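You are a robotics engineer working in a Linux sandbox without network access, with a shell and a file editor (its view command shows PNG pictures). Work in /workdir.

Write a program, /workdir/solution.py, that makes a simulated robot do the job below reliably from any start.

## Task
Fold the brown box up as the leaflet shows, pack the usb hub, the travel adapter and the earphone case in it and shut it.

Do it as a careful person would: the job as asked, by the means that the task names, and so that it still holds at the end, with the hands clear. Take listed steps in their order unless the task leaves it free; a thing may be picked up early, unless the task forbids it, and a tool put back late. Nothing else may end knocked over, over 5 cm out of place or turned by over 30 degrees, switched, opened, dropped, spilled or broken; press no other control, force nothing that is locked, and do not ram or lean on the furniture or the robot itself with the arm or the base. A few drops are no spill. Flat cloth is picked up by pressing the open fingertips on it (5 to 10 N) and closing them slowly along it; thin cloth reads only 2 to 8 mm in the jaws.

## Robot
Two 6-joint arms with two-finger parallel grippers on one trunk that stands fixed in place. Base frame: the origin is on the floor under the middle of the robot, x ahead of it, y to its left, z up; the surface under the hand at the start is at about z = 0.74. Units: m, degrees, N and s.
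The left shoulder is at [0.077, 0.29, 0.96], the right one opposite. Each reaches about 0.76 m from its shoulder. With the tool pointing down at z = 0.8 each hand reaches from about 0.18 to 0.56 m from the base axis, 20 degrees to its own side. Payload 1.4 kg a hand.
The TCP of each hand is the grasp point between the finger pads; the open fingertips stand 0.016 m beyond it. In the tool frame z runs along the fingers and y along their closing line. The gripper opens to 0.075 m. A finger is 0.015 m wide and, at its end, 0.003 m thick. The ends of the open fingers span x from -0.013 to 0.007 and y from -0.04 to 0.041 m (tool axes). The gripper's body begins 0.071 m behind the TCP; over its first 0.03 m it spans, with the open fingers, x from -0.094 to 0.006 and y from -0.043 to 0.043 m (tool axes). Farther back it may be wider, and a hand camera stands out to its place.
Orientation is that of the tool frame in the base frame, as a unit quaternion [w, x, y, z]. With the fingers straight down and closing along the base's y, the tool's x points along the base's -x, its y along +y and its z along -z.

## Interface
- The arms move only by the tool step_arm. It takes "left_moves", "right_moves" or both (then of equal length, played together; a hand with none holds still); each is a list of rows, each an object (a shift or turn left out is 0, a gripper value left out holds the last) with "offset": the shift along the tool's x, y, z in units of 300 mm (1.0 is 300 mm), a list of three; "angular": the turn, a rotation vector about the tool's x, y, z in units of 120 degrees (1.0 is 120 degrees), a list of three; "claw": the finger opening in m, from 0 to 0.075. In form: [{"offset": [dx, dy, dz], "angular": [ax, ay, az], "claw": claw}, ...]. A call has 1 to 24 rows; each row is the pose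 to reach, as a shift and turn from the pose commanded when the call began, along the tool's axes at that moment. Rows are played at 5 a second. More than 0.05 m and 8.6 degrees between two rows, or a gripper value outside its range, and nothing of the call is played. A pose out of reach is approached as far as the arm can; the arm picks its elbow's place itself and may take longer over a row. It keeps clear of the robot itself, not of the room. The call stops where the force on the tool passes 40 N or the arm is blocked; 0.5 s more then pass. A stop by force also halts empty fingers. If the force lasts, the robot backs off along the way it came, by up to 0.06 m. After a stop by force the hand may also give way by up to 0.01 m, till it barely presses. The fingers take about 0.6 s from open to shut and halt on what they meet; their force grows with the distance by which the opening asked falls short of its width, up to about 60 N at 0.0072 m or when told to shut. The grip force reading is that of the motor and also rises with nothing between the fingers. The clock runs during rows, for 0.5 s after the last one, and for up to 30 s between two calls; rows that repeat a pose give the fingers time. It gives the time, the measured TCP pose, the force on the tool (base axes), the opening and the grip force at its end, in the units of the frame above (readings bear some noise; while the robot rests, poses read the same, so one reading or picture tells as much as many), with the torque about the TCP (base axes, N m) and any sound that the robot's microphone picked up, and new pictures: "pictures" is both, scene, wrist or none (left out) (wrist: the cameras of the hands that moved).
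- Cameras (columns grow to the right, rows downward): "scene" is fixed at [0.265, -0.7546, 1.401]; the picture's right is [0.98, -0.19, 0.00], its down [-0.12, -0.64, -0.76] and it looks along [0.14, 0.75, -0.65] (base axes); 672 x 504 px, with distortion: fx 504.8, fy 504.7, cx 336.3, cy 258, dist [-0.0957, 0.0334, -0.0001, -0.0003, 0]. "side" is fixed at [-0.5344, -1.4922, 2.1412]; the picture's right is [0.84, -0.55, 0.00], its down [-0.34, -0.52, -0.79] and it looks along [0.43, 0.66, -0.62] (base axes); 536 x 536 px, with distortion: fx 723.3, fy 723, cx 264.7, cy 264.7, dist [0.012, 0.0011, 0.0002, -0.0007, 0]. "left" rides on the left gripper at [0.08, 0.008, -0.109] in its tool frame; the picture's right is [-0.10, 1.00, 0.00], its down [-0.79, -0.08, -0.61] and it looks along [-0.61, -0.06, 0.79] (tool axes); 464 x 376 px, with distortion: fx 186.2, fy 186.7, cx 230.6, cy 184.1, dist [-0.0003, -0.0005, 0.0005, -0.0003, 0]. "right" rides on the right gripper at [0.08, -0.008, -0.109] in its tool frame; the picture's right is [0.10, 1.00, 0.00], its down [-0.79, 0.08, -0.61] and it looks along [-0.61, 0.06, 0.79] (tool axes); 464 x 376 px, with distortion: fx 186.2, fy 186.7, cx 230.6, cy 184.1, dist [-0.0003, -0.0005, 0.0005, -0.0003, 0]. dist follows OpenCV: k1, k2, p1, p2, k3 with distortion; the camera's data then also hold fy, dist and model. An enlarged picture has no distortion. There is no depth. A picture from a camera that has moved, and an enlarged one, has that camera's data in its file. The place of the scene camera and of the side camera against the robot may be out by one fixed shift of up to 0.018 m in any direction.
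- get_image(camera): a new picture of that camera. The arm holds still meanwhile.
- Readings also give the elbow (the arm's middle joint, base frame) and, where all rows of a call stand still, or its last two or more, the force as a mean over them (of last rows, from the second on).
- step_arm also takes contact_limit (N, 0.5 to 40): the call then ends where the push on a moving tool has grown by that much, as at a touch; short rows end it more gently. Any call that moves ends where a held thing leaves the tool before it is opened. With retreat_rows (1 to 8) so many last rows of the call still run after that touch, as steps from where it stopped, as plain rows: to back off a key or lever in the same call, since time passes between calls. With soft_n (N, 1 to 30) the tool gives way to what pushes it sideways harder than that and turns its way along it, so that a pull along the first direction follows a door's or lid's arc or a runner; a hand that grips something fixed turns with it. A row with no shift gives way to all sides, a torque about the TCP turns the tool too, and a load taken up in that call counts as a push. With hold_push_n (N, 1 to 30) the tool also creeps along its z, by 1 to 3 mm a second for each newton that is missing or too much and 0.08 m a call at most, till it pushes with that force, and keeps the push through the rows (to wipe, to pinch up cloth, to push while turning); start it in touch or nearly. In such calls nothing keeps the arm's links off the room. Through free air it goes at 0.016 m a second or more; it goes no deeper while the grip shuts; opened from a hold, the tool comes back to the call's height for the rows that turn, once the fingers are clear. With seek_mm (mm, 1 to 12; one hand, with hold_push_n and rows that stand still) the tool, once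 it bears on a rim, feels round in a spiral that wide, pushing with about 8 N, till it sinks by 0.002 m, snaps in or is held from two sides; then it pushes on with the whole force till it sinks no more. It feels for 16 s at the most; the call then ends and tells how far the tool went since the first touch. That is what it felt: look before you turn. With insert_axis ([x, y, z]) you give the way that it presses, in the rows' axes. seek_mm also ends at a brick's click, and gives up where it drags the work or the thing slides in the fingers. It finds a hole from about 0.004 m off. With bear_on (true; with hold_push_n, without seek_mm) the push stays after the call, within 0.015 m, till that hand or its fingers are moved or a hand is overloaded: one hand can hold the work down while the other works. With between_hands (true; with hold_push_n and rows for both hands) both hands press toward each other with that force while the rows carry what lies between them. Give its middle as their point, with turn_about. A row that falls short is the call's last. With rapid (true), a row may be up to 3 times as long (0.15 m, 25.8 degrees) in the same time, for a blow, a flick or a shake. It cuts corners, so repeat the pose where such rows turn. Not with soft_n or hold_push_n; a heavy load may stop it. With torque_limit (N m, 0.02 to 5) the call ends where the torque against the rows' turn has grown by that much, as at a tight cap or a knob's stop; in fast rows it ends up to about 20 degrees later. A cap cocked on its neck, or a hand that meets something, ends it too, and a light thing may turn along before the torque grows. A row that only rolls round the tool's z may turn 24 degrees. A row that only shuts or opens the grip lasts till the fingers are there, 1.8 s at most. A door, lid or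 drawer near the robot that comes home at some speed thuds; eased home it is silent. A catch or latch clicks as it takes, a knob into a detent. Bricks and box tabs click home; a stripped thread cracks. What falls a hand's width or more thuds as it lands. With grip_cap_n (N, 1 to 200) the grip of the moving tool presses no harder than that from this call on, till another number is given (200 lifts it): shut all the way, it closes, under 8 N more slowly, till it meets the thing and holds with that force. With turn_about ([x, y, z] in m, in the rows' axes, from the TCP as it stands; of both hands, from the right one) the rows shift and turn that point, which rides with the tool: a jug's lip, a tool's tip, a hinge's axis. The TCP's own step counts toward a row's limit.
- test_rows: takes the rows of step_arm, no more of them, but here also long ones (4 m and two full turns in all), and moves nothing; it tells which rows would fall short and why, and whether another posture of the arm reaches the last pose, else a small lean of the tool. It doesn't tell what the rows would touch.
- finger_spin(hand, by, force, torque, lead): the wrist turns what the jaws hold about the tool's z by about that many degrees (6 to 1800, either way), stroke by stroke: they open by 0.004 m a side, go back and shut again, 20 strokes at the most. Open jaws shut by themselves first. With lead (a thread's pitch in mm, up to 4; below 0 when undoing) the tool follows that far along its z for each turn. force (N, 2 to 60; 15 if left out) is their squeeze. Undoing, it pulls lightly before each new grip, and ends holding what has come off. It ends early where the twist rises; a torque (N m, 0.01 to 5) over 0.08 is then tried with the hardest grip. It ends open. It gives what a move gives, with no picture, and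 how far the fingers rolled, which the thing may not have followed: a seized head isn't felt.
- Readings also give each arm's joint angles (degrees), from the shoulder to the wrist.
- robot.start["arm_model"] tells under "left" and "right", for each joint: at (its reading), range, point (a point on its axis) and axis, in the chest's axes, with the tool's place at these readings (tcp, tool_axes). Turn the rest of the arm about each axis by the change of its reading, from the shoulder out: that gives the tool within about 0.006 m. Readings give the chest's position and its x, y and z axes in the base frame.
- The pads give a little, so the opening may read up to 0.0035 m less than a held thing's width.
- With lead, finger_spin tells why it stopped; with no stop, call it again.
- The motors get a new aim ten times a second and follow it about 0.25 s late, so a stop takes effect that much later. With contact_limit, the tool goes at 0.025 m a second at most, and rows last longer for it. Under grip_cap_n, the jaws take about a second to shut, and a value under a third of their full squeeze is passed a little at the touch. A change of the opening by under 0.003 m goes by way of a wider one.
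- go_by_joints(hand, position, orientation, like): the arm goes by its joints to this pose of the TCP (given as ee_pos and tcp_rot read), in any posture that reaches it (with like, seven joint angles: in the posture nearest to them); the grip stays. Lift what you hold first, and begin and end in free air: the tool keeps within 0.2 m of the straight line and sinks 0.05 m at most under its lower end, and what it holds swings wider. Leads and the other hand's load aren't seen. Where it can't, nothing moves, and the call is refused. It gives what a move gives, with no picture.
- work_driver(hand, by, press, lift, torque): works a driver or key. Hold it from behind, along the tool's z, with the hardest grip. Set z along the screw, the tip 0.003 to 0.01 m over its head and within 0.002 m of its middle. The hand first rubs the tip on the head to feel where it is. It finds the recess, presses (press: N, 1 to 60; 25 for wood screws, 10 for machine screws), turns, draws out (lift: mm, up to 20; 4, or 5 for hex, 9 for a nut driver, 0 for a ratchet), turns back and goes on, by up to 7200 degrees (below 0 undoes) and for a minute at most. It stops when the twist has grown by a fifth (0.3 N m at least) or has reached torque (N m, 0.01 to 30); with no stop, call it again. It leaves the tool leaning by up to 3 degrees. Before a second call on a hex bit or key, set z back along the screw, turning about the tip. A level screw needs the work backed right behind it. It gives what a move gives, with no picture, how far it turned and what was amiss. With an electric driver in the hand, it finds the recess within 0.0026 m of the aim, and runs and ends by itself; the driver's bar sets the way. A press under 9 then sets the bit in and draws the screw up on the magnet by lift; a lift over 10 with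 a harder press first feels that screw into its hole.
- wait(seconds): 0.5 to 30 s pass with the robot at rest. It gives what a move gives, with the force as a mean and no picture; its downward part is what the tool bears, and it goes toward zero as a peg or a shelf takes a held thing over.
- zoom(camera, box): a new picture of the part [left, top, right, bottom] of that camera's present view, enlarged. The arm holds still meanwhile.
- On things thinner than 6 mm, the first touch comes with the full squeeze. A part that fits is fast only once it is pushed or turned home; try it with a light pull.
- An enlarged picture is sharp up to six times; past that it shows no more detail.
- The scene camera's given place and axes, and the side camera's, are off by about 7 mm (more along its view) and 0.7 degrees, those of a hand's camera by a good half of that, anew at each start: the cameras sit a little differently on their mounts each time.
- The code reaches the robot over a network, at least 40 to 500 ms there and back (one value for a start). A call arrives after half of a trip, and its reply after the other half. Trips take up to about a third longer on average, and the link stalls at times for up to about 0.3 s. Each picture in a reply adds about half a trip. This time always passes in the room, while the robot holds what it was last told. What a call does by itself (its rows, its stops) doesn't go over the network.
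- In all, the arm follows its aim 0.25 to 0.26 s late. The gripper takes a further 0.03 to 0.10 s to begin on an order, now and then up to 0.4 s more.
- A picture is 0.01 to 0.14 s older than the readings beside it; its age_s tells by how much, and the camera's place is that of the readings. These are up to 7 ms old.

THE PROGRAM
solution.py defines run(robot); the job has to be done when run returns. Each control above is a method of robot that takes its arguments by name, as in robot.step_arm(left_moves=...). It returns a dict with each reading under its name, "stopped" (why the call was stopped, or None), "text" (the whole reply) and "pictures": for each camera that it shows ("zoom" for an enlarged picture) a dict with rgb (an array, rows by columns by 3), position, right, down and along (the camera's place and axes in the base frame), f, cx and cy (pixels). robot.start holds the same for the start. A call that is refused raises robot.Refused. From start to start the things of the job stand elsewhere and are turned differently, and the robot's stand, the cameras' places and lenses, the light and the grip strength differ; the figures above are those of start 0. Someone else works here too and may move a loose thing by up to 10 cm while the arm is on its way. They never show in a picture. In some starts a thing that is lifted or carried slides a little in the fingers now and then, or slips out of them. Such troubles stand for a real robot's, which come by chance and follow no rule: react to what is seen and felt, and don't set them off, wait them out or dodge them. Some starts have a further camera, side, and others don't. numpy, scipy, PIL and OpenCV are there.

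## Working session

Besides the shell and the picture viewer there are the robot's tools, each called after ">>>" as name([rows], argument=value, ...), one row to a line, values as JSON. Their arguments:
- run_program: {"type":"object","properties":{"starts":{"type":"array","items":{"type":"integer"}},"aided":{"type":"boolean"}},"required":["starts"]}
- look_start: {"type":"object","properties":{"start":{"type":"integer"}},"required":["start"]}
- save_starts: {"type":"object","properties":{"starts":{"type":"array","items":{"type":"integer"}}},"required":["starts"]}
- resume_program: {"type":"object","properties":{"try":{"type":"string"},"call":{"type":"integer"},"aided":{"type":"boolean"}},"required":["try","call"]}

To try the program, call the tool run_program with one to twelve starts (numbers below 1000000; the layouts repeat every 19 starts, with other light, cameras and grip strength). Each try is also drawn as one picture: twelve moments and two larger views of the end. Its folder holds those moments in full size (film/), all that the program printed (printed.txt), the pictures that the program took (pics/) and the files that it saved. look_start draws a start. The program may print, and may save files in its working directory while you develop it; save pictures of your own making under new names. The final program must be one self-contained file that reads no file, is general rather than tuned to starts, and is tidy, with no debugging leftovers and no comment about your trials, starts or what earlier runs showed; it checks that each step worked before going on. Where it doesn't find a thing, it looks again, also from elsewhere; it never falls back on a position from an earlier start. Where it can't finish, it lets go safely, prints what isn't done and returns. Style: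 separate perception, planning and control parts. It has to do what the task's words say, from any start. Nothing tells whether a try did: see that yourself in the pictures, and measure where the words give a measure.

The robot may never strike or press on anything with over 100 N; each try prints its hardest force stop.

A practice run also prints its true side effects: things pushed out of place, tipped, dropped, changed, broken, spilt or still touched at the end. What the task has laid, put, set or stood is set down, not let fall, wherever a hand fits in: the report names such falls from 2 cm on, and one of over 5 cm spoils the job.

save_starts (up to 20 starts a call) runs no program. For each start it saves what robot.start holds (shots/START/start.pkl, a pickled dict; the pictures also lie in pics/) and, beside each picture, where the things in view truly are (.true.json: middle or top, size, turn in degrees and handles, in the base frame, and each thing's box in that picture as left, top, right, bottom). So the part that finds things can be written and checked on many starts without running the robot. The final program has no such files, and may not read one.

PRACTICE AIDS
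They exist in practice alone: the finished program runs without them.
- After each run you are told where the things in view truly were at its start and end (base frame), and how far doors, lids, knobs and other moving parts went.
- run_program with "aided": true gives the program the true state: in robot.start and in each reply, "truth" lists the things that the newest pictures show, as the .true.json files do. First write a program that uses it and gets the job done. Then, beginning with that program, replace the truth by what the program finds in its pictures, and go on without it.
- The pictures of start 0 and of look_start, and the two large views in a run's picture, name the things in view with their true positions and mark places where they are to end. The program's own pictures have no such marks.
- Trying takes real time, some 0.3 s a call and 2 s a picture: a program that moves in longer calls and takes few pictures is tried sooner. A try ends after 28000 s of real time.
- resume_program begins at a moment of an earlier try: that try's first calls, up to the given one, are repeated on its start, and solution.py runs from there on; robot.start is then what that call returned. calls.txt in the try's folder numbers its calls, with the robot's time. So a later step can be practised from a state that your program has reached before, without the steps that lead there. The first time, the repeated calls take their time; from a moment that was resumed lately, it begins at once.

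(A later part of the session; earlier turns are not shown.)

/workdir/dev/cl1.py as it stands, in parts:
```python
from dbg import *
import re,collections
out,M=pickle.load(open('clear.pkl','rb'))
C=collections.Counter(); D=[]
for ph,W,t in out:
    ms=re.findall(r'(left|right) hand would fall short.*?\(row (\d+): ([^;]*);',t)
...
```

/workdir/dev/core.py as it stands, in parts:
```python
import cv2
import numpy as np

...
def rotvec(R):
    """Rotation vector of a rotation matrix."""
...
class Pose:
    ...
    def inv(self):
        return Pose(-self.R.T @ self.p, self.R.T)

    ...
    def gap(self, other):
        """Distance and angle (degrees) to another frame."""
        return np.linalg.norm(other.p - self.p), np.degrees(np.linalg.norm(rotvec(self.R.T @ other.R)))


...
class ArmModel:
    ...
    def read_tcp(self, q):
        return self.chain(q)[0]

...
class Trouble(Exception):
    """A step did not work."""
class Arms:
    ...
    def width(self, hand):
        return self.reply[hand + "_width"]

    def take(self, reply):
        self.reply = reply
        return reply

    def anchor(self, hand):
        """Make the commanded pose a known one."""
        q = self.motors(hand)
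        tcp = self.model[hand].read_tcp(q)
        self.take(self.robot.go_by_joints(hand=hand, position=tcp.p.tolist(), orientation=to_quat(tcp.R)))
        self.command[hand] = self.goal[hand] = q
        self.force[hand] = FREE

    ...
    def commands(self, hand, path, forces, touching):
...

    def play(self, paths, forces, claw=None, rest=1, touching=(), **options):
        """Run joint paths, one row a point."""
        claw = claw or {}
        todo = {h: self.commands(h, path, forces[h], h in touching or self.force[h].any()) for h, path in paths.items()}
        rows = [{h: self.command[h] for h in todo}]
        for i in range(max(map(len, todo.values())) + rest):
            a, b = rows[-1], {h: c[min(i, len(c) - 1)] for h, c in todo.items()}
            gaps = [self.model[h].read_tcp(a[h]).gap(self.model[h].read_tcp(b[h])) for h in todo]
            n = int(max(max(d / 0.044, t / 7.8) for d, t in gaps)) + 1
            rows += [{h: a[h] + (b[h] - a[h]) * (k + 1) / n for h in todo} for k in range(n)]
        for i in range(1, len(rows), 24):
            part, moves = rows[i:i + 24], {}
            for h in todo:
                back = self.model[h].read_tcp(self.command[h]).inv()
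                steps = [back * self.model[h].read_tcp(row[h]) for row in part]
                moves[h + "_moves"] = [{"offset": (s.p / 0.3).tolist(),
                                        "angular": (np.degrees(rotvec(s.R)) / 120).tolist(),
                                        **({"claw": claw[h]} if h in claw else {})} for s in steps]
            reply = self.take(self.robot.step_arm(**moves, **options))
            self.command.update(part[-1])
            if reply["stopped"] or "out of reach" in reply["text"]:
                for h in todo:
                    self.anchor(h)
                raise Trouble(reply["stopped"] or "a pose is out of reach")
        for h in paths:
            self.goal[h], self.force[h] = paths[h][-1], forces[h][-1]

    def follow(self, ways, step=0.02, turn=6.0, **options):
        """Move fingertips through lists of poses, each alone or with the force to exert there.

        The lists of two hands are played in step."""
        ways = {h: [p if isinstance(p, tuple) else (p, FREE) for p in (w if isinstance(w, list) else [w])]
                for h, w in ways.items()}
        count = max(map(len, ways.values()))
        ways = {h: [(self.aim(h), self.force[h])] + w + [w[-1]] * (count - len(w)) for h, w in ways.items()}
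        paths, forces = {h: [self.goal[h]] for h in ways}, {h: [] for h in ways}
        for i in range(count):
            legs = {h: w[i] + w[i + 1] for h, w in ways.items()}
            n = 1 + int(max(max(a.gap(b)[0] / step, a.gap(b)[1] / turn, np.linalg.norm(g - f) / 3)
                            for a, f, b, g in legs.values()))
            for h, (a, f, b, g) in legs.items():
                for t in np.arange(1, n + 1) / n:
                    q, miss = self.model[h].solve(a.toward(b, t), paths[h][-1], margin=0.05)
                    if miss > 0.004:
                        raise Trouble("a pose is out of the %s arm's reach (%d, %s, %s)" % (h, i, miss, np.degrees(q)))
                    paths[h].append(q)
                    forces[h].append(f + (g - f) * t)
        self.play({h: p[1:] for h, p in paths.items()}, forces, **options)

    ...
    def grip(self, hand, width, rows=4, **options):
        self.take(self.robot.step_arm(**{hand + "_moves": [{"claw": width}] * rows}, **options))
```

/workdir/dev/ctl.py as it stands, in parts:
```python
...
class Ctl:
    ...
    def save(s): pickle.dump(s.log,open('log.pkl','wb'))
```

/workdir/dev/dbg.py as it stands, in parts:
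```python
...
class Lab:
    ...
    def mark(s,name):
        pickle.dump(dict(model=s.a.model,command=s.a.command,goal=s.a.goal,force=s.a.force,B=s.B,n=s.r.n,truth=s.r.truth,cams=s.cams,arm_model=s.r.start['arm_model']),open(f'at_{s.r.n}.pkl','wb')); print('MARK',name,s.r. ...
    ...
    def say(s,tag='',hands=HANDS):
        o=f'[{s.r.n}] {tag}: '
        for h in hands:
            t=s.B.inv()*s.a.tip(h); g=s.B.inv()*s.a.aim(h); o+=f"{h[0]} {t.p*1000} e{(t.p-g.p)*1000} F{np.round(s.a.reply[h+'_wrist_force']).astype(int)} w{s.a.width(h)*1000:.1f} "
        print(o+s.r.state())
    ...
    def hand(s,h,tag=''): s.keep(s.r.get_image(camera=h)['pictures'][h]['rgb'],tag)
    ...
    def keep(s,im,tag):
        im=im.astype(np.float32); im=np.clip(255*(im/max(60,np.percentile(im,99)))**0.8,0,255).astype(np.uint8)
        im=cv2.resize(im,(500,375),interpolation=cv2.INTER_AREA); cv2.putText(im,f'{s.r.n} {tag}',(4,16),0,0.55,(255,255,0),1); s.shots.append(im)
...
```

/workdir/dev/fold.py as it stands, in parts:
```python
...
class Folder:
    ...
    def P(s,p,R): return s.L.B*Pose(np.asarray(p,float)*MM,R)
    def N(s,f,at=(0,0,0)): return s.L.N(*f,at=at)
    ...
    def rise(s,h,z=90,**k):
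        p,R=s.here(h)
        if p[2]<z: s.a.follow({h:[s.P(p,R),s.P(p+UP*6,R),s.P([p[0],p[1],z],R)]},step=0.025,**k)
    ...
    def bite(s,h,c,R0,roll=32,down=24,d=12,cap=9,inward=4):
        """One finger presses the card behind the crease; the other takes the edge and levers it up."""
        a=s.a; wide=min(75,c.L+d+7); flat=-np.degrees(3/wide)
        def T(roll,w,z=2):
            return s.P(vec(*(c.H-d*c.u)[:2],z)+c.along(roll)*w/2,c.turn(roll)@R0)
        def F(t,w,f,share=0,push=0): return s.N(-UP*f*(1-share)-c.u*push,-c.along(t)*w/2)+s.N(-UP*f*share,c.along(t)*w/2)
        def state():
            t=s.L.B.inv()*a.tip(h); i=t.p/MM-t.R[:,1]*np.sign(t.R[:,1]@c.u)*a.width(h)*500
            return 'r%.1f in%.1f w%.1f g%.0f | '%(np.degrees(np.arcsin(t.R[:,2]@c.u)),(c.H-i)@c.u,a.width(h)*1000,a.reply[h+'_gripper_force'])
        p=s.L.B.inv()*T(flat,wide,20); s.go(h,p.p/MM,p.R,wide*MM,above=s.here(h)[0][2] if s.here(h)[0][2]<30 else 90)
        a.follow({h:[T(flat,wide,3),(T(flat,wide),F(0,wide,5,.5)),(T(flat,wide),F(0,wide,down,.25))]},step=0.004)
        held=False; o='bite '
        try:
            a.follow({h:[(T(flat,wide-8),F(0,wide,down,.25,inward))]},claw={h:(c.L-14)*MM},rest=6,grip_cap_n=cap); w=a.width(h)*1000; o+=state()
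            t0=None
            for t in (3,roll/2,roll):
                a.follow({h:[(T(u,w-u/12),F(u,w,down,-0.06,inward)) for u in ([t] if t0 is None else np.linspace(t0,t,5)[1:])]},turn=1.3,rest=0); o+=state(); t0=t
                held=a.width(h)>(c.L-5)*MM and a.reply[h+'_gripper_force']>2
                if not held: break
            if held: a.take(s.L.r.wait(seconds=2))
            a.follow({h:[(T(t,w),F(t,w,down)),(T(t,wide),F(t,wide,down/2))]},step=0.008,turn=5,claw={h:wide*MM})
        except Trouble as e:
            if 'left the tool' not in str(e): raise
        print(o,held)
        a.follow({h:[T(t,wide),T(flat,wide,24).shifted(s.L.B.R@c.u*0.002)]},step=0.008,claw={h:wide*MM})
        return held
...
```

>>> resume_program(try="048_start0", call=102, aided=true)

```text
start 0: the program ran to its end; ended at 633 s after 177 calls; force stops 0; side effects: kit box is still touched; kit box front is still touched; kit box roll is still touched; kit box inner is still touched; picture: runs/056_start0/film.png
truly, at the start (base frame, m): brown box middle [0.357, -0.037, 0.741], turned 174.0 degrees; usb hub middle [0.577, 0.141, 0.749], turned -31.0 degrees; brown box inside top [0.357, -0.039, 0.743], turned 174.0 degrees; travel adapter middle [0.551, -0.027, 0.754], turned 99.0 degrees; earphone case middle [0.551, -0.166, 0.752], turned 84.0 degrees; brown box right front ear middle [0.262, 0.085, 0.741], turned to -0.0 degrees (shut 90.0, open 0.0); brown box back wall middle [0.346, -0.149, 0.741], turned to -0.0 degrees (shut 90.0, open 0.0); brown box inner wall middle [0.374, 0.131, 0.741], turned to -0.0 degrees (shut 90.0, open 0.0); brown box wall top middle [0.371, 0.103, 0.741], turned to -0.0 degrees (shut 90.0, open 0.0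); brown box right back ear middle [0.239, -0.138, 0.741], turned to 0.0 degrees (shut 90.0, open 0.0); brown box front wall middle [0.368, 0.074, 0.741], turned to -0.0 degrees (shut 90.0, open 0.0); brown box lid middle [0.335, -0.256, 0.741], turned to 0.0 degrees (shut 90.0, open 0.0); brown box right lid wing middle [0.238, -0.249, 0.741], turned to 0.0 degrees (shut 90.0, open 0.0); brown box right side middle [0.25, -0.027, 0.741], turned to -0.0 degrees (shut 90.0, open 0.0); brown box left back ear middle [0.452, -0.159, 0.741], turned to 0.0 degrees (shut 90.0, open 0.0); brown box left lid wing middle [0.431, -0.269, 0.741], turned to 0.0 degrees (shut 90.0, open 0.0)
truly, at the end (base frame, m): brown box middle [0.391, 0.057, 0.741], turned 178.0 degrees; usb hub middle [0.577, 0.141, 0.749], turned -31.0 degrees; brown box inside top [0.391, 0.055, 0.743], turned 178.0 degrees; travel adapter middle [0.551, -0.027, 0.754], turned 99.0 degrees; earphone case middle [0.551, -0.166, 0.752], turned 84.0 degrees; brown box wall top middle [0.395, 0.153, 0.795], turned to 0.1 degrees (shut 90.0, open 0.0); brown box inner wall middle [0.394, 0.13, 0.789], turned to 122.6 degrees (shut 90.0, open 0.0); brown box front wall middle [0.395, 0.148, 0.767], turned to 80.3 degrees (shut 90.0, open 0.0); brown box back wall middle [0.387, -0.055, 0.741], turned to 0.2 degrees (shut 90.0, open 0.0); brown box right back ear middle [0.336, -0.028, 0.766], turned to 82.2 degrees (shut 90.0, open 0.0); brown box left back ear middle [0.441, -0.031, 0.766], turned to 83.2 degrees (shut 90.0, open 0.0); brown box right front ear middle [0.343, 0.139, 0.766], turned to 95.8 degrees (shut 90.0, open 0.0); brown box left front ear middle [0.446, 0.136, 0.766], turned to 95.7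 degrees (shut 90.0, open 0.0); brown box right side middle [0.311, 0.06, 0.767], turned to 92.0 degrees (shut 90.0, open 0.0); brown box left side middle [0.472, 0.054, 0.767], turned to 92.0 degrees (shut 90.0, open 0.0); brown box lid middle [0.383, -0.162, 0.742], turned to -0.2 degrees (shut 90.0, open 0.0)
truly, parts that move: brown box right front ear turns from 90 (shut) to 0 (open) degrees: -0 at the start, -25.8 to 147.6 on the way, 95.8 at the end; brown box back wall turns from 90 (shut) to 0 (open) degrees: -0 at the start, -0 to 0.3 on the way, 0.2 at the end; brown box inner wall turns from 90 (shut) to 0 (open) degrees: -0 at the start, -0.1 to 122.6 on the way, 122.6 at the end; brown box wall top turns from 90 (shut) to 0 (open) degrees: -0 at the start, -0 to 15.1 on the way, 0.1 at the end; brown box right back ear turns from 90 (shut) to 0 (open) degrees: 0 at the start, -25.8 to 140.8 on the way, 82.2 at the end; brown box front wall turns from 90 (shut) to 0 (open) degrees: -0 at the start, -0.2 to 80.3 on the way, 80.3 at the end; brown box lid turns from 90 (shut) to 0 (open) degrees: 0 at the start, -0.4 to 0 on the way, -0.2 at the end; brown box right lid wing turns from 90 (shut) to 0 (open) degrees: 0 at the start, 0 to 0.2 on the way, 0.2 at the end
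r [ 55.4 -52.7  14.8] e[ 2.7 -0.2  1.8] F[-3 -1  0] w0.0 box [0.395, 0.056, 0.742] -2 tilt 0 Rs=86 Ls=87 Lfe=83 Rbe=-12 Lbe=143 top=1 in=14
[201] ear: box [0.395, 0.056, 0.742] -2 tilt 0 Rs=86 Ls=87 Lfe=83 Rbe=-12 Lbe=83 top=1 in=14
[220] top: l [-54.7  53.4  11.6] e[-5.2 -1.6 -1.4] F[ 1  0 -1] w0.0 box [0.394, 0.055, 0.741] -2 tilt 0 Rs=87 Ls=87 Rfe=148 Lfe=83 Rbe=-12 Lbe=83 top=1 in=14
[223] ear: box [0.394, 0.055, 0.741] -2 tilt 0 Rs=87 Ls=87 Rfe=86 Lfe=83 Rbe=-12 Lbe=83 top=1 in=14
[241] top: r [-55.7 -56.8  10.6] e[-6.2 -1.8 -2.4] F[ 0 -1  0] w0.0 box [0.392, 0.057, 0.741] -2 tilt 0 Rs=86 Ls=87 Rfe=86 Lfe=83 Rbe=141 Lbe=83 top=1 in=14
[244] ear: box [0.391, 0.057, 0.741] -2 tilt 0 Rs=87 Rfe=86 Lfe=83 Rbe=82 Lbe=83 top=1 in=14
[251] ears: box [0.391, 0.057, 0.742] -2 tilt 0 Rs=87 Rfe=86 Lfe=83 Rbe=82 Lbe=83 top=1 in=14
MARK held 255
[263] 150: l [ -2.8 106.1  59.8] e[-2.8 -2.3  0.5] F[2 2 0] w48.3 box [0.391, 0.057, 0.741] -2 tilt 0 Rs=87 Ls=85 Rfe=86 Lfe=85 Rbe=82 Lbe=83 fw=60 top=12 in=71
MARK 150 263
[77.3 69.5] [ 0.1 -0.4]
[265] 68: l [-2.8 98.  57.1] e[-2.8 -0.8  1.1] F[2 2 2] w48.3 box [0.391, 0.057, 0.741] -2 tilt 0 Rs=87 Ls=85 Rfe=87 Lfe=86 Rbe=82 Lbe=83 fw=65 top=12 in=77
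[74.3 61.2] [ 0.1 -0.2]
[267] 62: l [-2.4 94.7 50.4] e[-2.4  0.4 -0.8] F[-1  2  4] w46.2 box [0.391, 0.057, 0.741] -2 tilt 0 Rs=86 Ls=85 Rfe=86 Lfe=86 Rbe=82 Lbe=83 fw=64 top=13 in=92
[71.1 54.6] [0.2 0.2]
[269] 56: l [-3.6 91.1 44.9] e[-3.7 -0.7 -1.4] F[-4  1  4] w44.3 box [0.391, 0.057, 0.741] -2 tilt 0 Rs=86 Ls=85 Rfe=87 Lfe=92 Rbe=82 Lbe=83 fw=67 top=13 in=100
[69.3 51.7] [ 0.5 -0.3]
[271] 50: l [-3.7 87.8 43.6] e[-3.7 -1.6  1.5] F[-3  1  5] w40.3 box [0.391, 0.057, 0.741] -2 tilt 0 Rs=87 Ls=88 Rfe=92 Lfe=94 Rbe=82 Lbe=83 fw=70 top=13 in=103
[67.6 48. ] [ 0.5 -1.5]
[273] 44: l [-2.6 84.7 41.6] e[-2.6 -0.2  3.8] F[-4  1  9] w36.5 box [0.391, 0.057, 0.741] -2 tilt 0 Rs=90 Ls=90 Rfe=92 Lfe=92 Rbe=82 Lbe=83 fw=72 top=12 in=108
[67.3 48.1] [ 0.2 -4.5]
[275] 38: l [-2.1 83.4 43.3] e[-2.1  2.5  9.8] F[-3  2 13] w33.6 box [0.391, 0.057, 0.741] -2 tilt 0 Rs=90 Ls=90 Rfe=92 Lfe=92 Rbe=82 Lbe=83 fw=72 top=8 in=112
[65.4 45.1] [ 0.3 -6. ]
[277] 32: l [-2.1 81.1 41.8] e[-2.1  0.9 12.6] F[-3  0 15] w32.1 box [0.391, 0.057, 0.741] -2 tilt 0 Rs=92 Ls=92 Rfe=96 Lfe=95 Rbe=82 Lbe=83 fw=77 top=2 in=120
[64.5 43.5] [ 0.9 -6. ]
[279] 27: l [-2.3 79.5 41.4] e[-2.3 -1.9 15.7] F[-1  3 16] w30.4 box [0.391, 0.057, 0.741] -2 tilt 0 Rs=92 Ls=92 Rfe=96 Lfe=96 Rbe=82 Lbe=83 fw=80 in=123
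MARK 250 279
```

```bash
cd /workdir; head -c 3800 runs/056_start0/printed.txt | cut -c1-200; python3 -c "
from PIL import Image
im=Image.open('runs/056_start0/sheet.png'); print(im.size); w,h=im.size; im.crop((0,h-750,w,h)).save('pics/a.png')"
```

```text
  MSG 0 4.03 times; it has an f, cx and cy of its own
  MSG 103 4.04 times; it has an f, cx and cy of its own
[103] start: box [0.397, 0.051, 0.741] -1 tilt 0 Rs=79 Ls=80 Lfe=-1 Rbe=-0 Lbe=-1
bite r-2.2 in10.6 w59.0 g10 | r3.2 in10.1 w58.8 g10 | r15.6 in10.8 w58.2 g5 | r29.9 in11.7 w56.7 g4 |  True
[115] bitten: box [0.397, 0.053, 0.742] -2 tilt 0 Rs=79 Ls=80 Lfe=-1 top=1 in=8
bite r-2.0 in10.4 w57.8 g10 | r3.4 in10.2 w57.3 g9 | r15.6 in10.7 w56.5 g9 | r30.2 in11.6 w54.4 g5 |  True
[128] bitten: box [0.397, 0.054, 0.742] -2 tilt 0 Rs=79 Ls=80 Lfe=-1 top=1 in=14
4 139.9
6 141.7
8 143.9
10 148.5
[142] waited 146.1: l [49.5 34.6 24.7] e[-0.3  4.6 -1.6] F[6 0 8] w0.0 box [0.396, 0.055, 0.741] -1 tilt 0 Rs=79 Ls=145 Lfe=-24 Lbe=-24 top=1 in=14
  MSG 147 4.05 times; it has an f, cx and cy of its own
[147] far: box [0.396, 0.055, 0.741] -1 tilt 0 Rs=79 Ls=86 Lfe=-11 Lbe=-11 top=1 in=14
4 143.8
6 145.6
[159] waited 145.8: l [-48.3  30.1  25.8] e[ 1.6  0.1 -0.4] F[-7  1  8] w0.0 box [0.397, 0.055, 0.741] -1 tilt 0 Rs=146 Ls=86 Rfe=-26 Lfe=-11 Rbe=-26 Lbe=-11 top=1 in=14
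[164] near: box [0.397, 0.056, 0.742] -1 tilt 0 Rs=87 Ls=86 Rfe=-12 Lfe=-11 Rbe=-12 Lbe=-11 top=1 in=14
MARK sides 164
[176] top: l [52.3 51.9 14.5] e[-0.4 -0.6  1.5] F[-2  1  1] w0.0 box [0.394, 0.056, 0.741] -1 tilt 0 Rs=87 Ls=86 Rfe=-12 Lfe=142 Rbe=-12 Lbe=-11 top=1 in=14
[179] ear: box [0.394, 0.056, 0.741] -1 tilt 0 Rs=87 Ls=86 Rfe=-12 Lfe=83 Rbe=-12 Lbe=-11 top=1 in=14
[198] top: r [ 55.4 -52.7  14.8] e[ 2.7 -0.2  1.8] F[-3 -1  0] w0.0 box [0.395, 0.056, 0.742] -2 tilt 0 Rs=86 Ls=87 Lfe=83 Rbe=-12 Lbe=143 top=1 in=14
[201] ear: box [0.395, 0.056, 0.742] -2 tilt 0 Rs=86 Ls=87 Lfe=83 Rbe=-12 Lbe=83 top=1 in=14
[220] top: l [-54.7  53.4  11.6] e[-5.2 -1.6 -1.4] F[ 1  0 -1] w0.0 box [0.394, 0.055, 0.741] -2 tilt 0 Rs=87 Ls=87 Rfe=148 Lfe=83 Rbe=-12 Lbe=83 top=1 in=14
[223] ear: box [0.394, 0.055, 0.741] -2 tilt 0 Rs=87 Ls=87 Rfe=86 Lfe=83 Rbe=-12 Lbe=83 top=1 in=14
[241] top: r [-55.7 -56.8  10.6] e[-6.2 -1.8 -2.4] F[ 0 -1  0] w0.0 box [0.392, 0.057, 0.741] -2 tilt 0 Rs=86 Ls=87 Rfe=86 Lfe=83 Rbe=141 Lbe=83 top=1 in=14
[244] ear: box [0.391, 0.057, 0.741] -2 tilt 0 Rs=87 Rfe=86 Lfe=83 Rbe=82 Lbe=83 top=1 in=14
[251] ears: box [0.391, 0.057, 0.742] -2 tilt 0 Rs=87 Rfe=86 Lfe=83 Rbe=82 Lbe=83 top=1 in=14
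MARK held 255
[263] 150: l [ -2.8 106.1  59.8] e[-2.8 -2.3  0.5] F[2 2 0] w48.3 box [0.391, 0.057, 0.741] -2 tilt 0 Rs=87 Ls=85 Rfe=86 Lfe=85 Rbe=82 Lbe=83 fw=60 top=12 in=71
MARK 150 263
[77.3 69.5] [ 0.1 -0.4]
[265] 68: l [-2.8 98.  57.1] e[-2.8 -0.8  1.1] F[2 2 2] w48.3 box [0.391, 0.057, 0.741] -2 tilt 0 Rs=87 Ls=85 Rfe=87 Lfe=86 Rbe=82 Lbe=83 fw=65 top=12 in=77
[74.3 61.2] [ 0.1 -0.2]
[267] 62: l [-2.4 94.7 50.4] e[-2.4  0.4 -0.8] F[-1  2  4] w46.2 box [0.391, 0.057, 0.741] -2 tilt 0 Rs=86 Ls=85 Rfe=86 Lfe=86 Rbe=82 Lbe=83 fw=64 top=13 in=92
[71.1 54.6] [0.2 0.2]
[269] 56: l [-3.6 91.1 44.9] e[-3.7 -0.7 -1.4] F[-4  1  4] w44.3 box [0.391, 0.057, 0.741] -2 tilt 0 Rs=86 Ls=85 Rfe=87 Lfe=92 Rbe=82 Lbe=83 fw=67 top=13 in=100
[69.3 51.7] [ 0.5 -0.3]
[271] 50: l [-3.7 87.8 43.6] e[-3.7 -1.6  1.5] F[-3  1  5] w40.3 box [0.391, 0.057, 0.741] -2 tilt 0 Rs=87 Ls=88 Rfe=92 Lfe=94 Rbe=82 Lbe=83 fw=70 top=13 in=103
[67.6 48. ] [ 0.5 -1.5]
[273] 44: l [-2.6 84.7 41.6] e[-2.6 -0.2  3.8] F[-4  1  9] w36.5 box [0.391, 0.057, 0.741] -2 tilt 0 Rs=90 Ls=90 Rfe=92 Lfe=92 Rbe=82 Lbe=83 fw=72 top=12 in=108
[67.3 48.1] [ 0.2 -4.5]
[275] 38: l [-2.1 83.4 43.3] e[-2.1  2.5  9.8] F[-3  2 13] w33.6 box [0.391, 0.057, 0.741] -2 tilt 0 Rs=90 Ls=90 Rfe=92 Lfe=92 Rbe=82 Lbe=83 fw=72 top=8 in=112
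[65.4 45.1] [ 0.3 -6. ]
[277] 32: l [-2.1 81.1 41.8] e[-2.1  0.9 12.6] F[-3  0 15] w32.1 box [0.391, 0.057, 0.741] -2 tilt 0 Rs=92 Ls=92 Rfe=96 Lfe=95 Rbe=82 Lbe=83 fw=77 top=2 in=120
[64.5 43.5] [ 0.9 -6. ]
(2000, 2625)
```

View /workdir/pics/a.png

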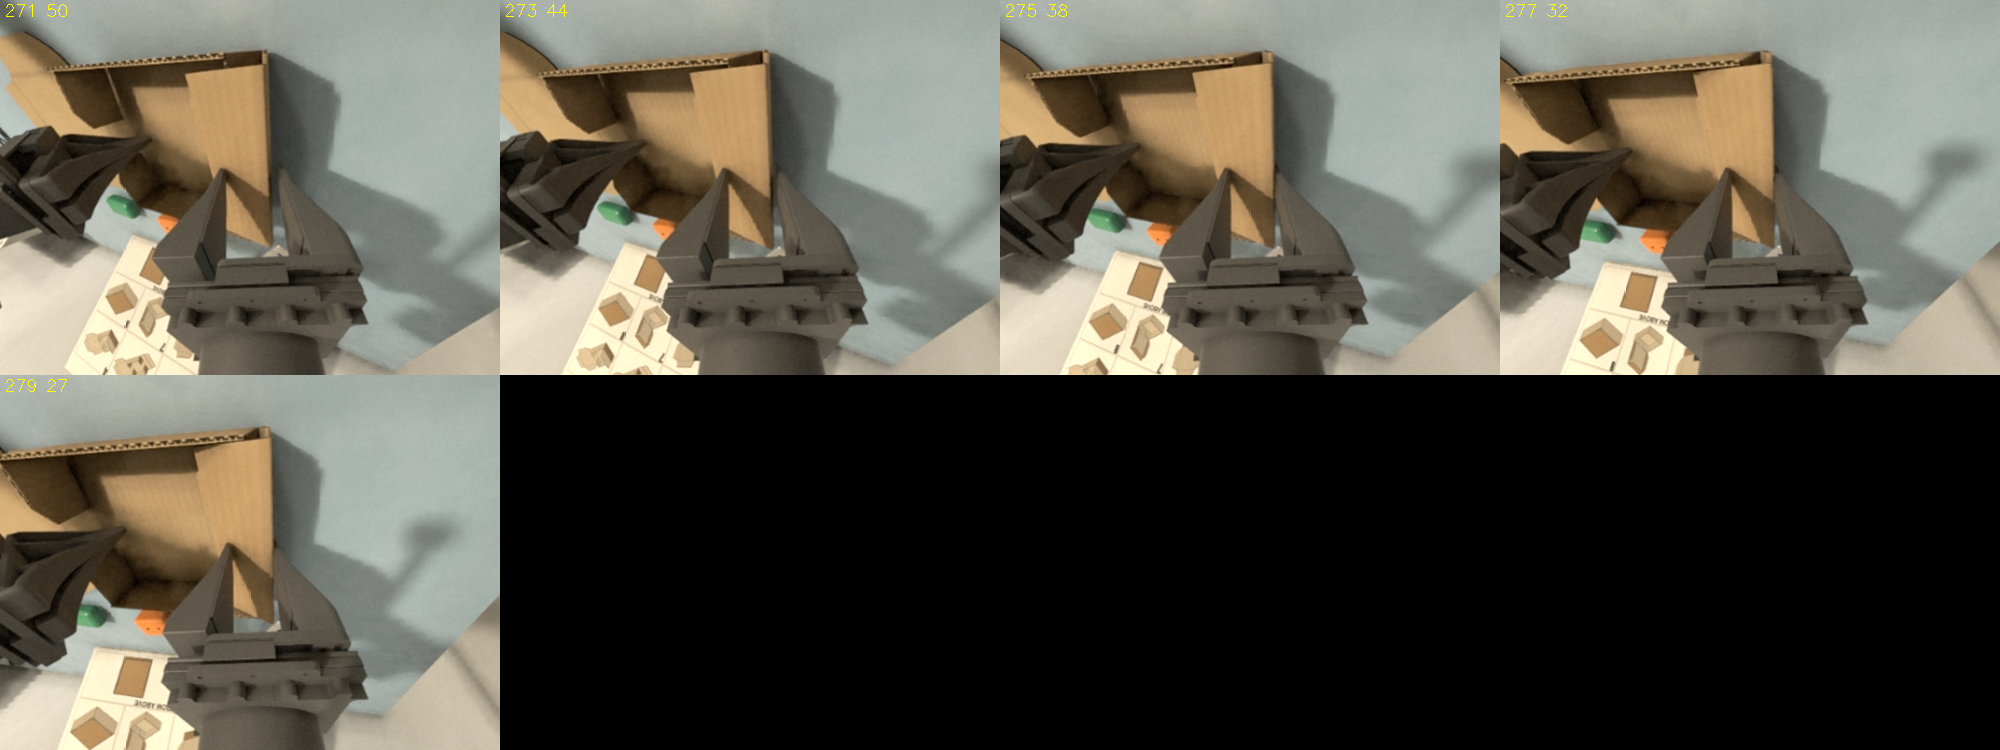

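```bash
cd /workdir; cat > dev/exp.py <<'E'
from fold import *
def front2(s):
    a=s.a; h='left'; bias=np.zeros(2)
    def A(y,z,lean,w=0,f=(0,0)):
        R=rx(-lean)@DOWN; y_=R[:,1]*w/2
        return (s.P(vec(0,y,z)+y_,R),s.N((0,f[0]+bias[0],f[1]+bias[1]),-y_))
    def look(tag): s.L.hand(h,tag); s.L.say(tag,[h])
    def finger():
        t=s.L.B.inv()*a.tip(h); return (t.p/MM-t.R[:,1]*a.width(h)*500)[1:]
    for y,z,lean,w,f in [(76,69,30,48,(-1.5,-.5)),(65,64,27,48,(-1.5,-1)),(58,57,22,46,(-1.5,-1.5)),(56,51,18,42,(-1,-2)),(56,45,14,39,(-1,-2.5)),(60,36,9,33,(-1,-3)),(67,28,3,24,(-1,-3))]:
        a.follow({h:[A(y,z,lean,w,f)]},step=0.004,turn=3,claw={h:w*MM})
        e=finger()-vec(y,z); bias[0]-=0.15*e[0]; bias[1]=np.clip(bias[1]-0.3*e[1],-4,2)
        print(finger(),bias); look('%d'%z)
    s.L.mark('250')
    if e[1]>6: return
    bias[:]=0
    a.follow({h:[A(78,25,0,10,(-1,0))]},step=0.006,claw={h:0},grip_cap_n=12,rest=8); look('shut')
    a.grip(h,0,grip_cap_n=25,rows=6); look('shut25')
    a.follow({h:[A(78,22,0,10,(-1,-10))]},step=0.003); look('pressed')
    a.follow({h:[A(78,22,0,10)]},step=0.003)
    a.grip(h,0.04,grip_cap_n=200); s.rise(h); look('done'); s.L.mark('front')
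@guarded
def run(robot,keep):
    L=Lab(robot,resume='/workdir/runs/056_start0/at_263.pkl'); keep.append(L); a=L.a; F=Folder(L)
    front2(F)
E
```

```text
(no output)
```

>>> resume_program(try="056_start0", call=263, aided=true)

```text
start 0: the program ran to its end; ended at 646 s after 24 calls; force stops 0; side effects: kit box is still touched; picture: runs/057_start0/film.png
truly, at the start (base frame, m): brown box middle [0.357, -0.037, 0.741], turned 174.0 degrees; usb hub middle [0.577, 0.141, 0.749], turned -31.0 degrees; brown box inside top [0.357, -0.039, 0.743], turned 174.0 degrees; travel adapter middle [0.551, -0.027, 0.754], turned 99.0 degrees; earphone case middle [0.551, -0.166, 0.752], turned 84.0 degrees; brown box right front ear middle [0.262, 0.085, 0.741], turned to -0.0 degrees (shut 90.0, open 0.0); brown box back wall middle [0.346, -0.149, 0.741], turned to -0.0 degrees (shut 90.0, open 0.0); brown box inner wall middle [0.374, 0.131, 0.741], turned to -0.0 degrees (shut 90.0, open 0.0); brown box wall top middle [0.371, 0.103, 0.741], turned to -0.0 degrees (shut 90.0, open 0.0); brown box right back ear middle [0.239, -0.138, 0.741], turned to 0.0 degrees (shut 90.0, open 0.0); brown box front wall middle [0.368, 0.074, 0.741], turned to -0.0 degrees (shut 90.0, open 0.0); brown box lid middle [0.335, -0.256, 0.741], turned to 0.0 degrees (shut 90.0, open 0.0); brown box right lid wing middle [0.238, -0.249, 0.741], turned to 0.0 degrees (shut 90.0, open 0.0); brown box right side middle [0.25, -0.027, 0.741], turned to -0.0 degrees (shut 90.0, open 0.0); brown box left back ear middle [0.452, -0.159, 0.741], turned to 0.0 degrees (shut 90.0, open 0.0); brown box left lid wing middle [0.431, -0.269, 0.741], turned to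 0.0 degrees (shut 90.0, open 0.0)
truly, at the end (base frame, m): brown box middle [0.391, 0.057, 0.741], turned 178.0 degrees; usb hub middle [0.577, 0.141, 0.749], turned -31.0 degrees; brown box inside top [0.391, 0.056, 0.743], turned 178.0 degrees; travel adapter middle [0.551, -0.027, 0.754], turned 99.0 degrees; earphone case middle [0.551, -0.166, 0.752], turned 84.0 degrees; brown box back wall middle [0.387, -0.055, 0.742], turned to 0.3 degrees (shut 90.0, open 0.0); brown box inner wall middle [0.395, 0.153, 0.799], turned to 76.4 degrees (shut 90.0, open 0.0); brown box right back ear middle [0.334, -0.028, 0.768], turned to 82.1 degrees (shut 90.0, open 0.0); brown box left back ear middle [0.443, -0.031, 0.768], turned to 83.2 degrees (shut 90.0, open 0.0); brown box wall top middle [0.396, 0.176, 0.785], turned to 27.9 degrees (shut 90.0, open 0.0); brown box front wall middle [0.395, 0.16, 0.762], turned to 52.0 degrees (shut 90.0, open 0.0); brown box left front ear middle [0.448, 0.141, 0.769], turned to 84.9 degrees (shut 90.0, open 0.0); brown box right front ear middle [0.341, 0.144, 0.768], turned to 86.4 degrees (shut 90.0, open 0.0); brown box right side middle [0.309, 0.06, 0.767], turned to 87.3 degrees (shut 90.0, open 0.0); brown box left side middle [0.474, 0.054, 0.767], turned to 86.8 degrees (shut 90.0, open 0.0); brown box lid middle [0.384, -0.162, 0.742], turned to -0.3 degrees (shut 90.0, open 0.0)
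truly, parts that move: brown box right front ear turns from 90 (shut) to 0 (open) degrees: -0 at the start, -25.8 to 147.6 on the way, 86.4 at the end; brown box back wall turns from 90 (shut) to 0 (open) degrees: -0 at the start, -0 to 0.3 on the way, 0.3 at the end; brown box inner wall turns from 90 (shut) to 0 (open) degrees: -0 at the start, -0.1 to 131.2 on the way, 76.4 at the end; brown box wall top turns from 90 (shut) to 0 (open) degrees: -0 at the start, -0 to 57.5 on the way, 27.9 at the end; brown box right back ear turns from 90 (shut) to 0 (open) degrees: 0 at the start, -25.8 to 140.8 on the way, 82.1 at the end; brown box front wall turns from 90 (shut) to 0 (open) degrees: -0 at the start, -0.2 to 90.6 on the way, 52 at the end; brown box lid turns from 90 (shut) to 0 (open) degrees: 0 at the start, -0.4 to 0 on the way, -0.3 at the end; brown box right lid wing turns from 90 (shut) to 0 (open) degrees: 0 at the start, 0 to 0.2 on the way, 0.2 at the end
[73.  71.3] [ 0.5 -0.7]
[265] 69: l [-2.9 93.6 58.7] e[-2.9 -3.2  1.7] F[2 2 1] w48.3 box [0.391, 0.057, 0.741] -2 tilt 0 Rs=86 Ls=85 Rfe=87 Lfe=86 Rbe=82 Lbe=83 fw=70 top=12 in=73
[61.4 67. ] [ 1.  -1.6]
[267] 64: l [-2.8 82.8 55.7] e[-2.8 -3.6  2.6] F[-2  2  3] w48.3 box [0.391, 0.057, 0.741] -2 tilt 0 Rs=86 Ls=84 Rfe=88 Lfe=88 Rbe=82 Lbe=83 fw=79 top=12 in=74
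[55.1 57.2] [ 1.4 -1.7]
[269] 57: l [-2.4 76.5 48.4] e[-2.4 -2.8  0. ] F[-3  0  3] w46.2 box [0.391, 0.057, 0.741] -2 tilt 0 Rs=86 Ls=84 Rfe=89 Lfe=89 Rbe=82 Lbe=83 fw=84 top=12 in=85
[58.  49.4] [ 1.1 -1.2]
[271] 51: l [-2.2 78.3 43. ] e[-2.2  2.3 -1.5] F[-2  1  3] w42.4 box [0.391, 0.057, 0.741] -2 tilt 0 Rs=86 Ls=84 Rfe=89 Lfe=88 Rbe=82 Lbe=83 fw=82 top=13 in=100
[56.6 43.7] [ 1.  -0.8]
[273] 45: l [-2.3 75.8 39.1] e[-2.3  0.9 -1.2] F[-2  1  3] w39.5 box [0.391, 0.057, 0.741] -2 tilt 0 Rs=86 Ls=85 Rfe=89 Lfe=89 Rbe=82 Lbe=83 fw=85 top=13 in=106
[56.6 36.8] [ 1.5 -1. ]
[275] 36: l [-1.4 73.1 34.1] e[-1.4 -3.2  0.7] F[-2  1  2] w33.4 box [0.391, 0.057, 0.741] -2 tilt 0 Rs=86 Ls=86 Rfe=89 Lfe=89 Rbe=82 Lbe=83 fw=87 top=11 in=118
[64.3 30.5] [ 1.9 -1.8]
[277] 28: l [-3.  75.9 29.9] e[-3.  -3.1  2.5] F[-2 -1  4] w23.1 box [0.391, 0.057, 0.741] -2 tilt 0 Rs=87 Ls=87 Rfe=90 Lfe=90 Rbe=82 Lbe=83 fw=90 top=13 in=131
MARK 250 277
[279] shut: l [-3.2 76.7 29.5] e[-3.2 -6.3  4.5] F[-2  1  3] w21.4 box [0.391, 0.057, 0.741] -2 tilt 0 Rs=87 Ls=87 Rfe=90 Lfe=90 Rbe=82 Lbe=83 fw=90 top=17 in=131
[281] shut25: l [-3.  79.2 29.7] e[-3.  -3.8  4.7] F[-2  1  2] w16.2 box [0.391, 0.057, 0.741] -2 tilt 0 Rs=88 Ls=88 Rfe=90 Lfe=90 Rbe=82 Lbe=83 fw=90 top=30 in=129
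[283] pressed: l [-2.  81.3 27.4] e[-2.  -1.7  5.4] F[ 2  1 16] w11.1 box [0.391, 0.057, 0.741] -2 tilt 0 Rs=88 Ls=88 Rfe=90 Lfe=90 Rbe=82 Lbe=83 fw=91 top=48 in=125
[287] done: l [ 1.7 84.6 89.2] e[ 1.7  1.6 -0.8] F[ 1  0 -2] w39.5 box [0.391, 0.057, 0.741] -2 tilt 0 Rs=87 Ls=87 Rfe=86 Lfe=85 Rbe=82 Lbe=83 fw=52 top=28 in=76
MARK front 287
```

```bash
cd /workdir; python3 - <<'E'
s=open('dev/exp.py').read()
i=s.index("    s.L.mark('250')"); j=s.index("@guarded")
s=s[:i]+'''    bias[:]=0
    def zoom(tag): s.L.hz(h,[150,10,350,160],tag); s.L.say(tag,[h])
    a.follow({h:[A(72,20,0,22,(0,-3))]},step=0.006,claw={h:0.020},rest=2); zoom('deep')
    a.follow({h:[A(78,17,0,10,(0,-6))]},step=0.006,claw={h:0},grip_cap_n=20,rest=8); zoom('shut20')
    a.grip(h,0,grip_cap_n=40,rows=8); zoom('shut40')
    a.grip(h,0,grip_cap_n=200,rows=8); zoom('shut60')
    a.take(s.L.r.wait(seconds=5)); zoom('wait')
    a.follow({h:[A(78,17,0,10,(0,-24))]},step=0.003,rest=4); zoom('pressed')
    a.grip(h,0,grip_cap_n=25,rows=8); zoom('25')
    a.grip(h,0,grip_cap_n=15,rows=8); zoom('15')
    a.grip(h,0,grip_cap_n=200,rows=8); zoom('60')
    a.follow({h:[A(78,17,0,10)]},step=0.003); zoom('rest')
    a.grip(h,0.016,grip_cap_n=200); zoom('16')
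'''+s[j:]
s=s.replace("print(finger(),bias); look('%d'%z)","")
open('dev/exp.py','w').write(s)
E
```

```text
(no output)
```

>>> resume_program(try="056_start0", call=263, aided=true)

```text
start 0: the program ran to its end; ended at 630 s after 7 calls; force stops 0; side effects: kit box is still touched; kit box front is still touched; kit box inner is still touched; picture: runs/058_start0/film.png
truly, at the start (base frame, m): brown box middle [0.357, -0.037, 0.741], turned 174.0 degrees; usb hub middle [0.577, 0.141, 0.749], turned -31.0 degrees; brown box inside top [0.357, -0.039, 0.743], turned 174.0 degrees; travel adapter middle [0.551, -0.027, 0.754], turned 99.0 degrees; earphone case middle [0.551, -0.166, 0.752], turned 84.0 degrees; brown box right front ear middle [0.262, 0.085, 0.741], turned to -0.0 degrees (shut 90.0, open 0.0); brown box back wall middle [0.346, -0.149, 0.741], turned to -0.0 degrees (shut 90.0, open 0.0); brown box inner wall middle [0.374, 0.131, 0.741], turned to -0.0 degrees (shut 90.0, open 0.0); brown box wall top middle [0.371, 0.103, 0.741], turned to -0.0 degrees (shut 90.0, open 0.0); brown box right back ear middle [0.239, -0.138, 0.741], turned to 0.0 degrees (shut 90.0, open 0.0); brown box front wall middle [0.368, 0.074, 0.741], turned to -0.0 degrees (shut 90.0, open 0.0); brown box lid middle [0.335, -0.256, 0.741], turned to 0.0 degrees (shut 90.0, open 0.0); brown box right lid wing middle [0.238, -0.249, 0.741], turned to 0.0 degrees (shut 90.0, open 0.0); brown box right side middle [0.25, -0.027, 0.741], turned to -0.0 degrees (shut 90.0, open 0.0); brown box left back ear middle [0.452, -0.159, 0.741], turned to 0.0 degrees (shut 90.0, open 0.0); brown box left lid wing middle [0.431, -0.269, 0.741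], turned to 0.0 degrees (shut 90.0, open 0.0)
truly, at the end (base frame, m): brown box middle [0.392, 0.057, 0.741], turned 178.0 degrees; usb hub middle [0.577, 0.141, 0.749], turned -31.0 degrees; brown box inside top [0.391, 0.056, 0.743], turned 178.0 degrees; travel adapter middle [0.551, -0.027, 0.754], turned 99.0 degrees; earphone case middle [0.551, -0.166, 0.752], turned 84.0 degrees; brown box wall top middle [0.395, 0.148, 0.796], turned to 9.8 degrees (shut 90.0, open 0.0); brown box inner wall middle [0.394, 0.125, 0.788], turned to 112.3 degrees (shut 90.0, open 0.0); brown box front wall middle [0.395, 0.146, 0.767], turned to 85.1 degrees (shut 90.0, open 0.0); brown box back wall middle [0.387, -0.055, 0.742], turned to 0.2 degrees (shut 90.0, open 0.0); brown box right front ear middle [0.341, 0.143, 0.769], turned to 89.0 degrees (shut 90.0, open 0.0); brown box right back ear middle [0.333, -0.028, 0.769], turned to 82.2 degrees (shut 90.0, open 0.0); brown box left back ear middle [0.443, -0.031, 0.769], turned to 83.2 degrees (shut 90.0, open 0.0); brown box left front ear middle [0.449, 0.139, 0.769], turned to 89.0 degrees (shut 90.0, open 0.0); brown box right side middle [0.308, 0.06, 0.767], turned to 86.3 degrees (shut 90.0, open 0.0); brown box left side middle [0.475, 0.054, 0.767], turned to 85.8 degrees (shut 90.0, open 0.0); brown box lid middle [0.383, -0.162, 0.742], turned to -0.2 degrees (shut 90.0, open 0.0)
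truly, parts that move: brown box right front ear turns from 90 (shut) to 0 (open) degrees: -0 at the start, -0 to 89.1 on the way, 89 at the end; brown box back wall turns from 90 (shut) to 0 (open) degrees: -0 at the start, -0 to 0.2 on the way, 0.2 at the end; brown box inner wall turns from 90 (shut) to 0 (open) degrees: -0 at the start, -0 to 113.6 on the way, 112.3 at the end; brown box wall top turns from 90 (shut) to 0 (open) degrees: -0 at the start, -0 to 13 on the way, 9.8 at the end; brown box right back ear turns from 90 (shut) to 0 (open) degrees: 0 at the start, 0 to 82.2 on the way, 82.2 at the end; brown box front wall turns from 90 (shut) to 0 (open) degrees: -0 at the start, -0 to 85.7 on the way, 85.1 at the end; brown box lid turns from 90 (shut) to 0 (open) degrees: 0 at the start, -0.2 to 0 on the way, -0.2 at the end; brown box right lid wing turns from 90 (shut) to 0 (open) degrees: 0 at the start, 0 to 0 on the way, 0 at the end
  MSG 269 stopped in row 4 (left hand): the held thing left the tool; the commanded pose is now the measured one
     ~^^^^^^^^^^^
  File "/workdir/dev/exp.py", line 30, in run
    front2(F)
    ~~~~~~^^^
  File "/workdir/dev/exp.py", line 11, in front2
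    a.follow({h:[A(y,z,lean,w,f)]},step=0.004,turn=3,claw={h:w*MM})
    ~~~~~~~~^^^^^^^^^^^^^^^^^^^^^^^^^^^^^^^^^^^^^^^^^^^^^^^^^^^^^^^
  File "/workdir/dev/core.py", line 305, in follow
    self.play({h: p[1:] for h, p in paths.items()}, forces, **options)
    ~~~~~~~~~^^^^^^^^^^^^^^^^^^^^^^^^^^^^^^^^^^^^^^^^^^^^^^^^^^^^^^^^^
  File "/workdir/dev/core.py", line 281, in play
    raise Trouble(reply["stopped"] or "a pose is out of reach")
core.Trouble: stopped in row 4 (left hand): the held thing left the tool; the commanded pose is now the measured one
```

View /workdir/pics/last.png

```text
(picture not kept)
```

```bash
cd /workdir; python3 - <<'E'
s=open('dev/core.py').read()
i=s.index("    def play(self"); j=s.index("    def follow(self")
s=s[:i]+'''    def spaced(self, targets):
        """Rows that lead from the present command through these ones, in steps that the arms accept."""
        rows = [{h: self.command[h] for h in targets[0]}]
        for b in targets:
            a = rows[-1]
            gaps = [self.model[h].read_tcp(a[h]).gap(self.model[h].read_tcp(b[h])) for h in b]
            n = int(max(max(d / 0.044, t / 7.8) for d, t in gaps)) + 1
            rows += [{h: a[h] + (b[h] - a[h]) * (k + 1) / n for h in b} for k in range(n)]
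        return rows[1:]

    def play(self, paths, forces, claw=None, rest=1, touching=(), carrying=False, **options):
        """Run joint paths, one row a point."""
        claw = claw or {}
        todo = {h: self.commands(h, path, forces[h], h in touching or self.force[h].any()) for h, path in paths.items()}
        rows = self.spaced([{h: c[min(i, len(c) - 1)] for h, c in todo.items()}
                            for i in range(max(map(len, todo.values())) + rest)])
        while rows:
            part, moves = rows[:24], {}
            for h in todo:
                back = self.model[h].read_tcp(self.command[h]).inv()
                steps = [back * self.model[h].read_tcp(row[h]) for row in part]
                moves[h + "_moves"] = [{"offset": (s.p / 0.3).tolist(),
                                        "angular": (np.degrees(rotvec(s.R)) / 120).tolist(),
                                        **({"claw": claw[h]} if h in claw else {})} for s in steps]
            reply = self.take(self.robot.step_arm(**moves, **options))
            self.command.update(part[-1])
            if not reply["stopped"] and "out of reach" not in reply["text"]:
                rows = rows[24:]
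                continue
            for h in todo:
                self.anchor(h)
            if carrying or "left the tool" not in (reply["stopped"] or ""):
                raise Trouble(reply["stopped"] or "a pose is out of reach")
            row = re.search(r"row (\\d+)", reply["stopped"] + reply["text"])
            rows = self.spaced(rows[min(int(row[1]) if row else len(part), len(rows)) - 1:])
        for h in paths:
            self.goal[h], self.force[h] = paths[h][-1], forces[h][-1]

'''+s[j:]
s=s.replace("import cv2\n","import re\n\nimport cv2\n",1)
open('dev/core.py','w').write(s)
s=open('dev/exp.py').read()
s=s.replace("(58,57,22,46,","(58,57,22,48,").replace("(56,51,18,42,","(56,51,18,47,").replace("(56,45,14,39,","(56,45,14,45,").replace("(60,36,9,33,","(60,36,9,40,").replace("(67,28,3,24,","(67,28,3,30,")
open('dev/exp.py','w').write(s)
s=open('dev/fold.py').read()
s=s.replace("turn=1.3,rest=0)","turn=1.3,rest=0,carrying=True)")
open('dev/fold.py','w').write(s)
E
```

```text
(no output)
```

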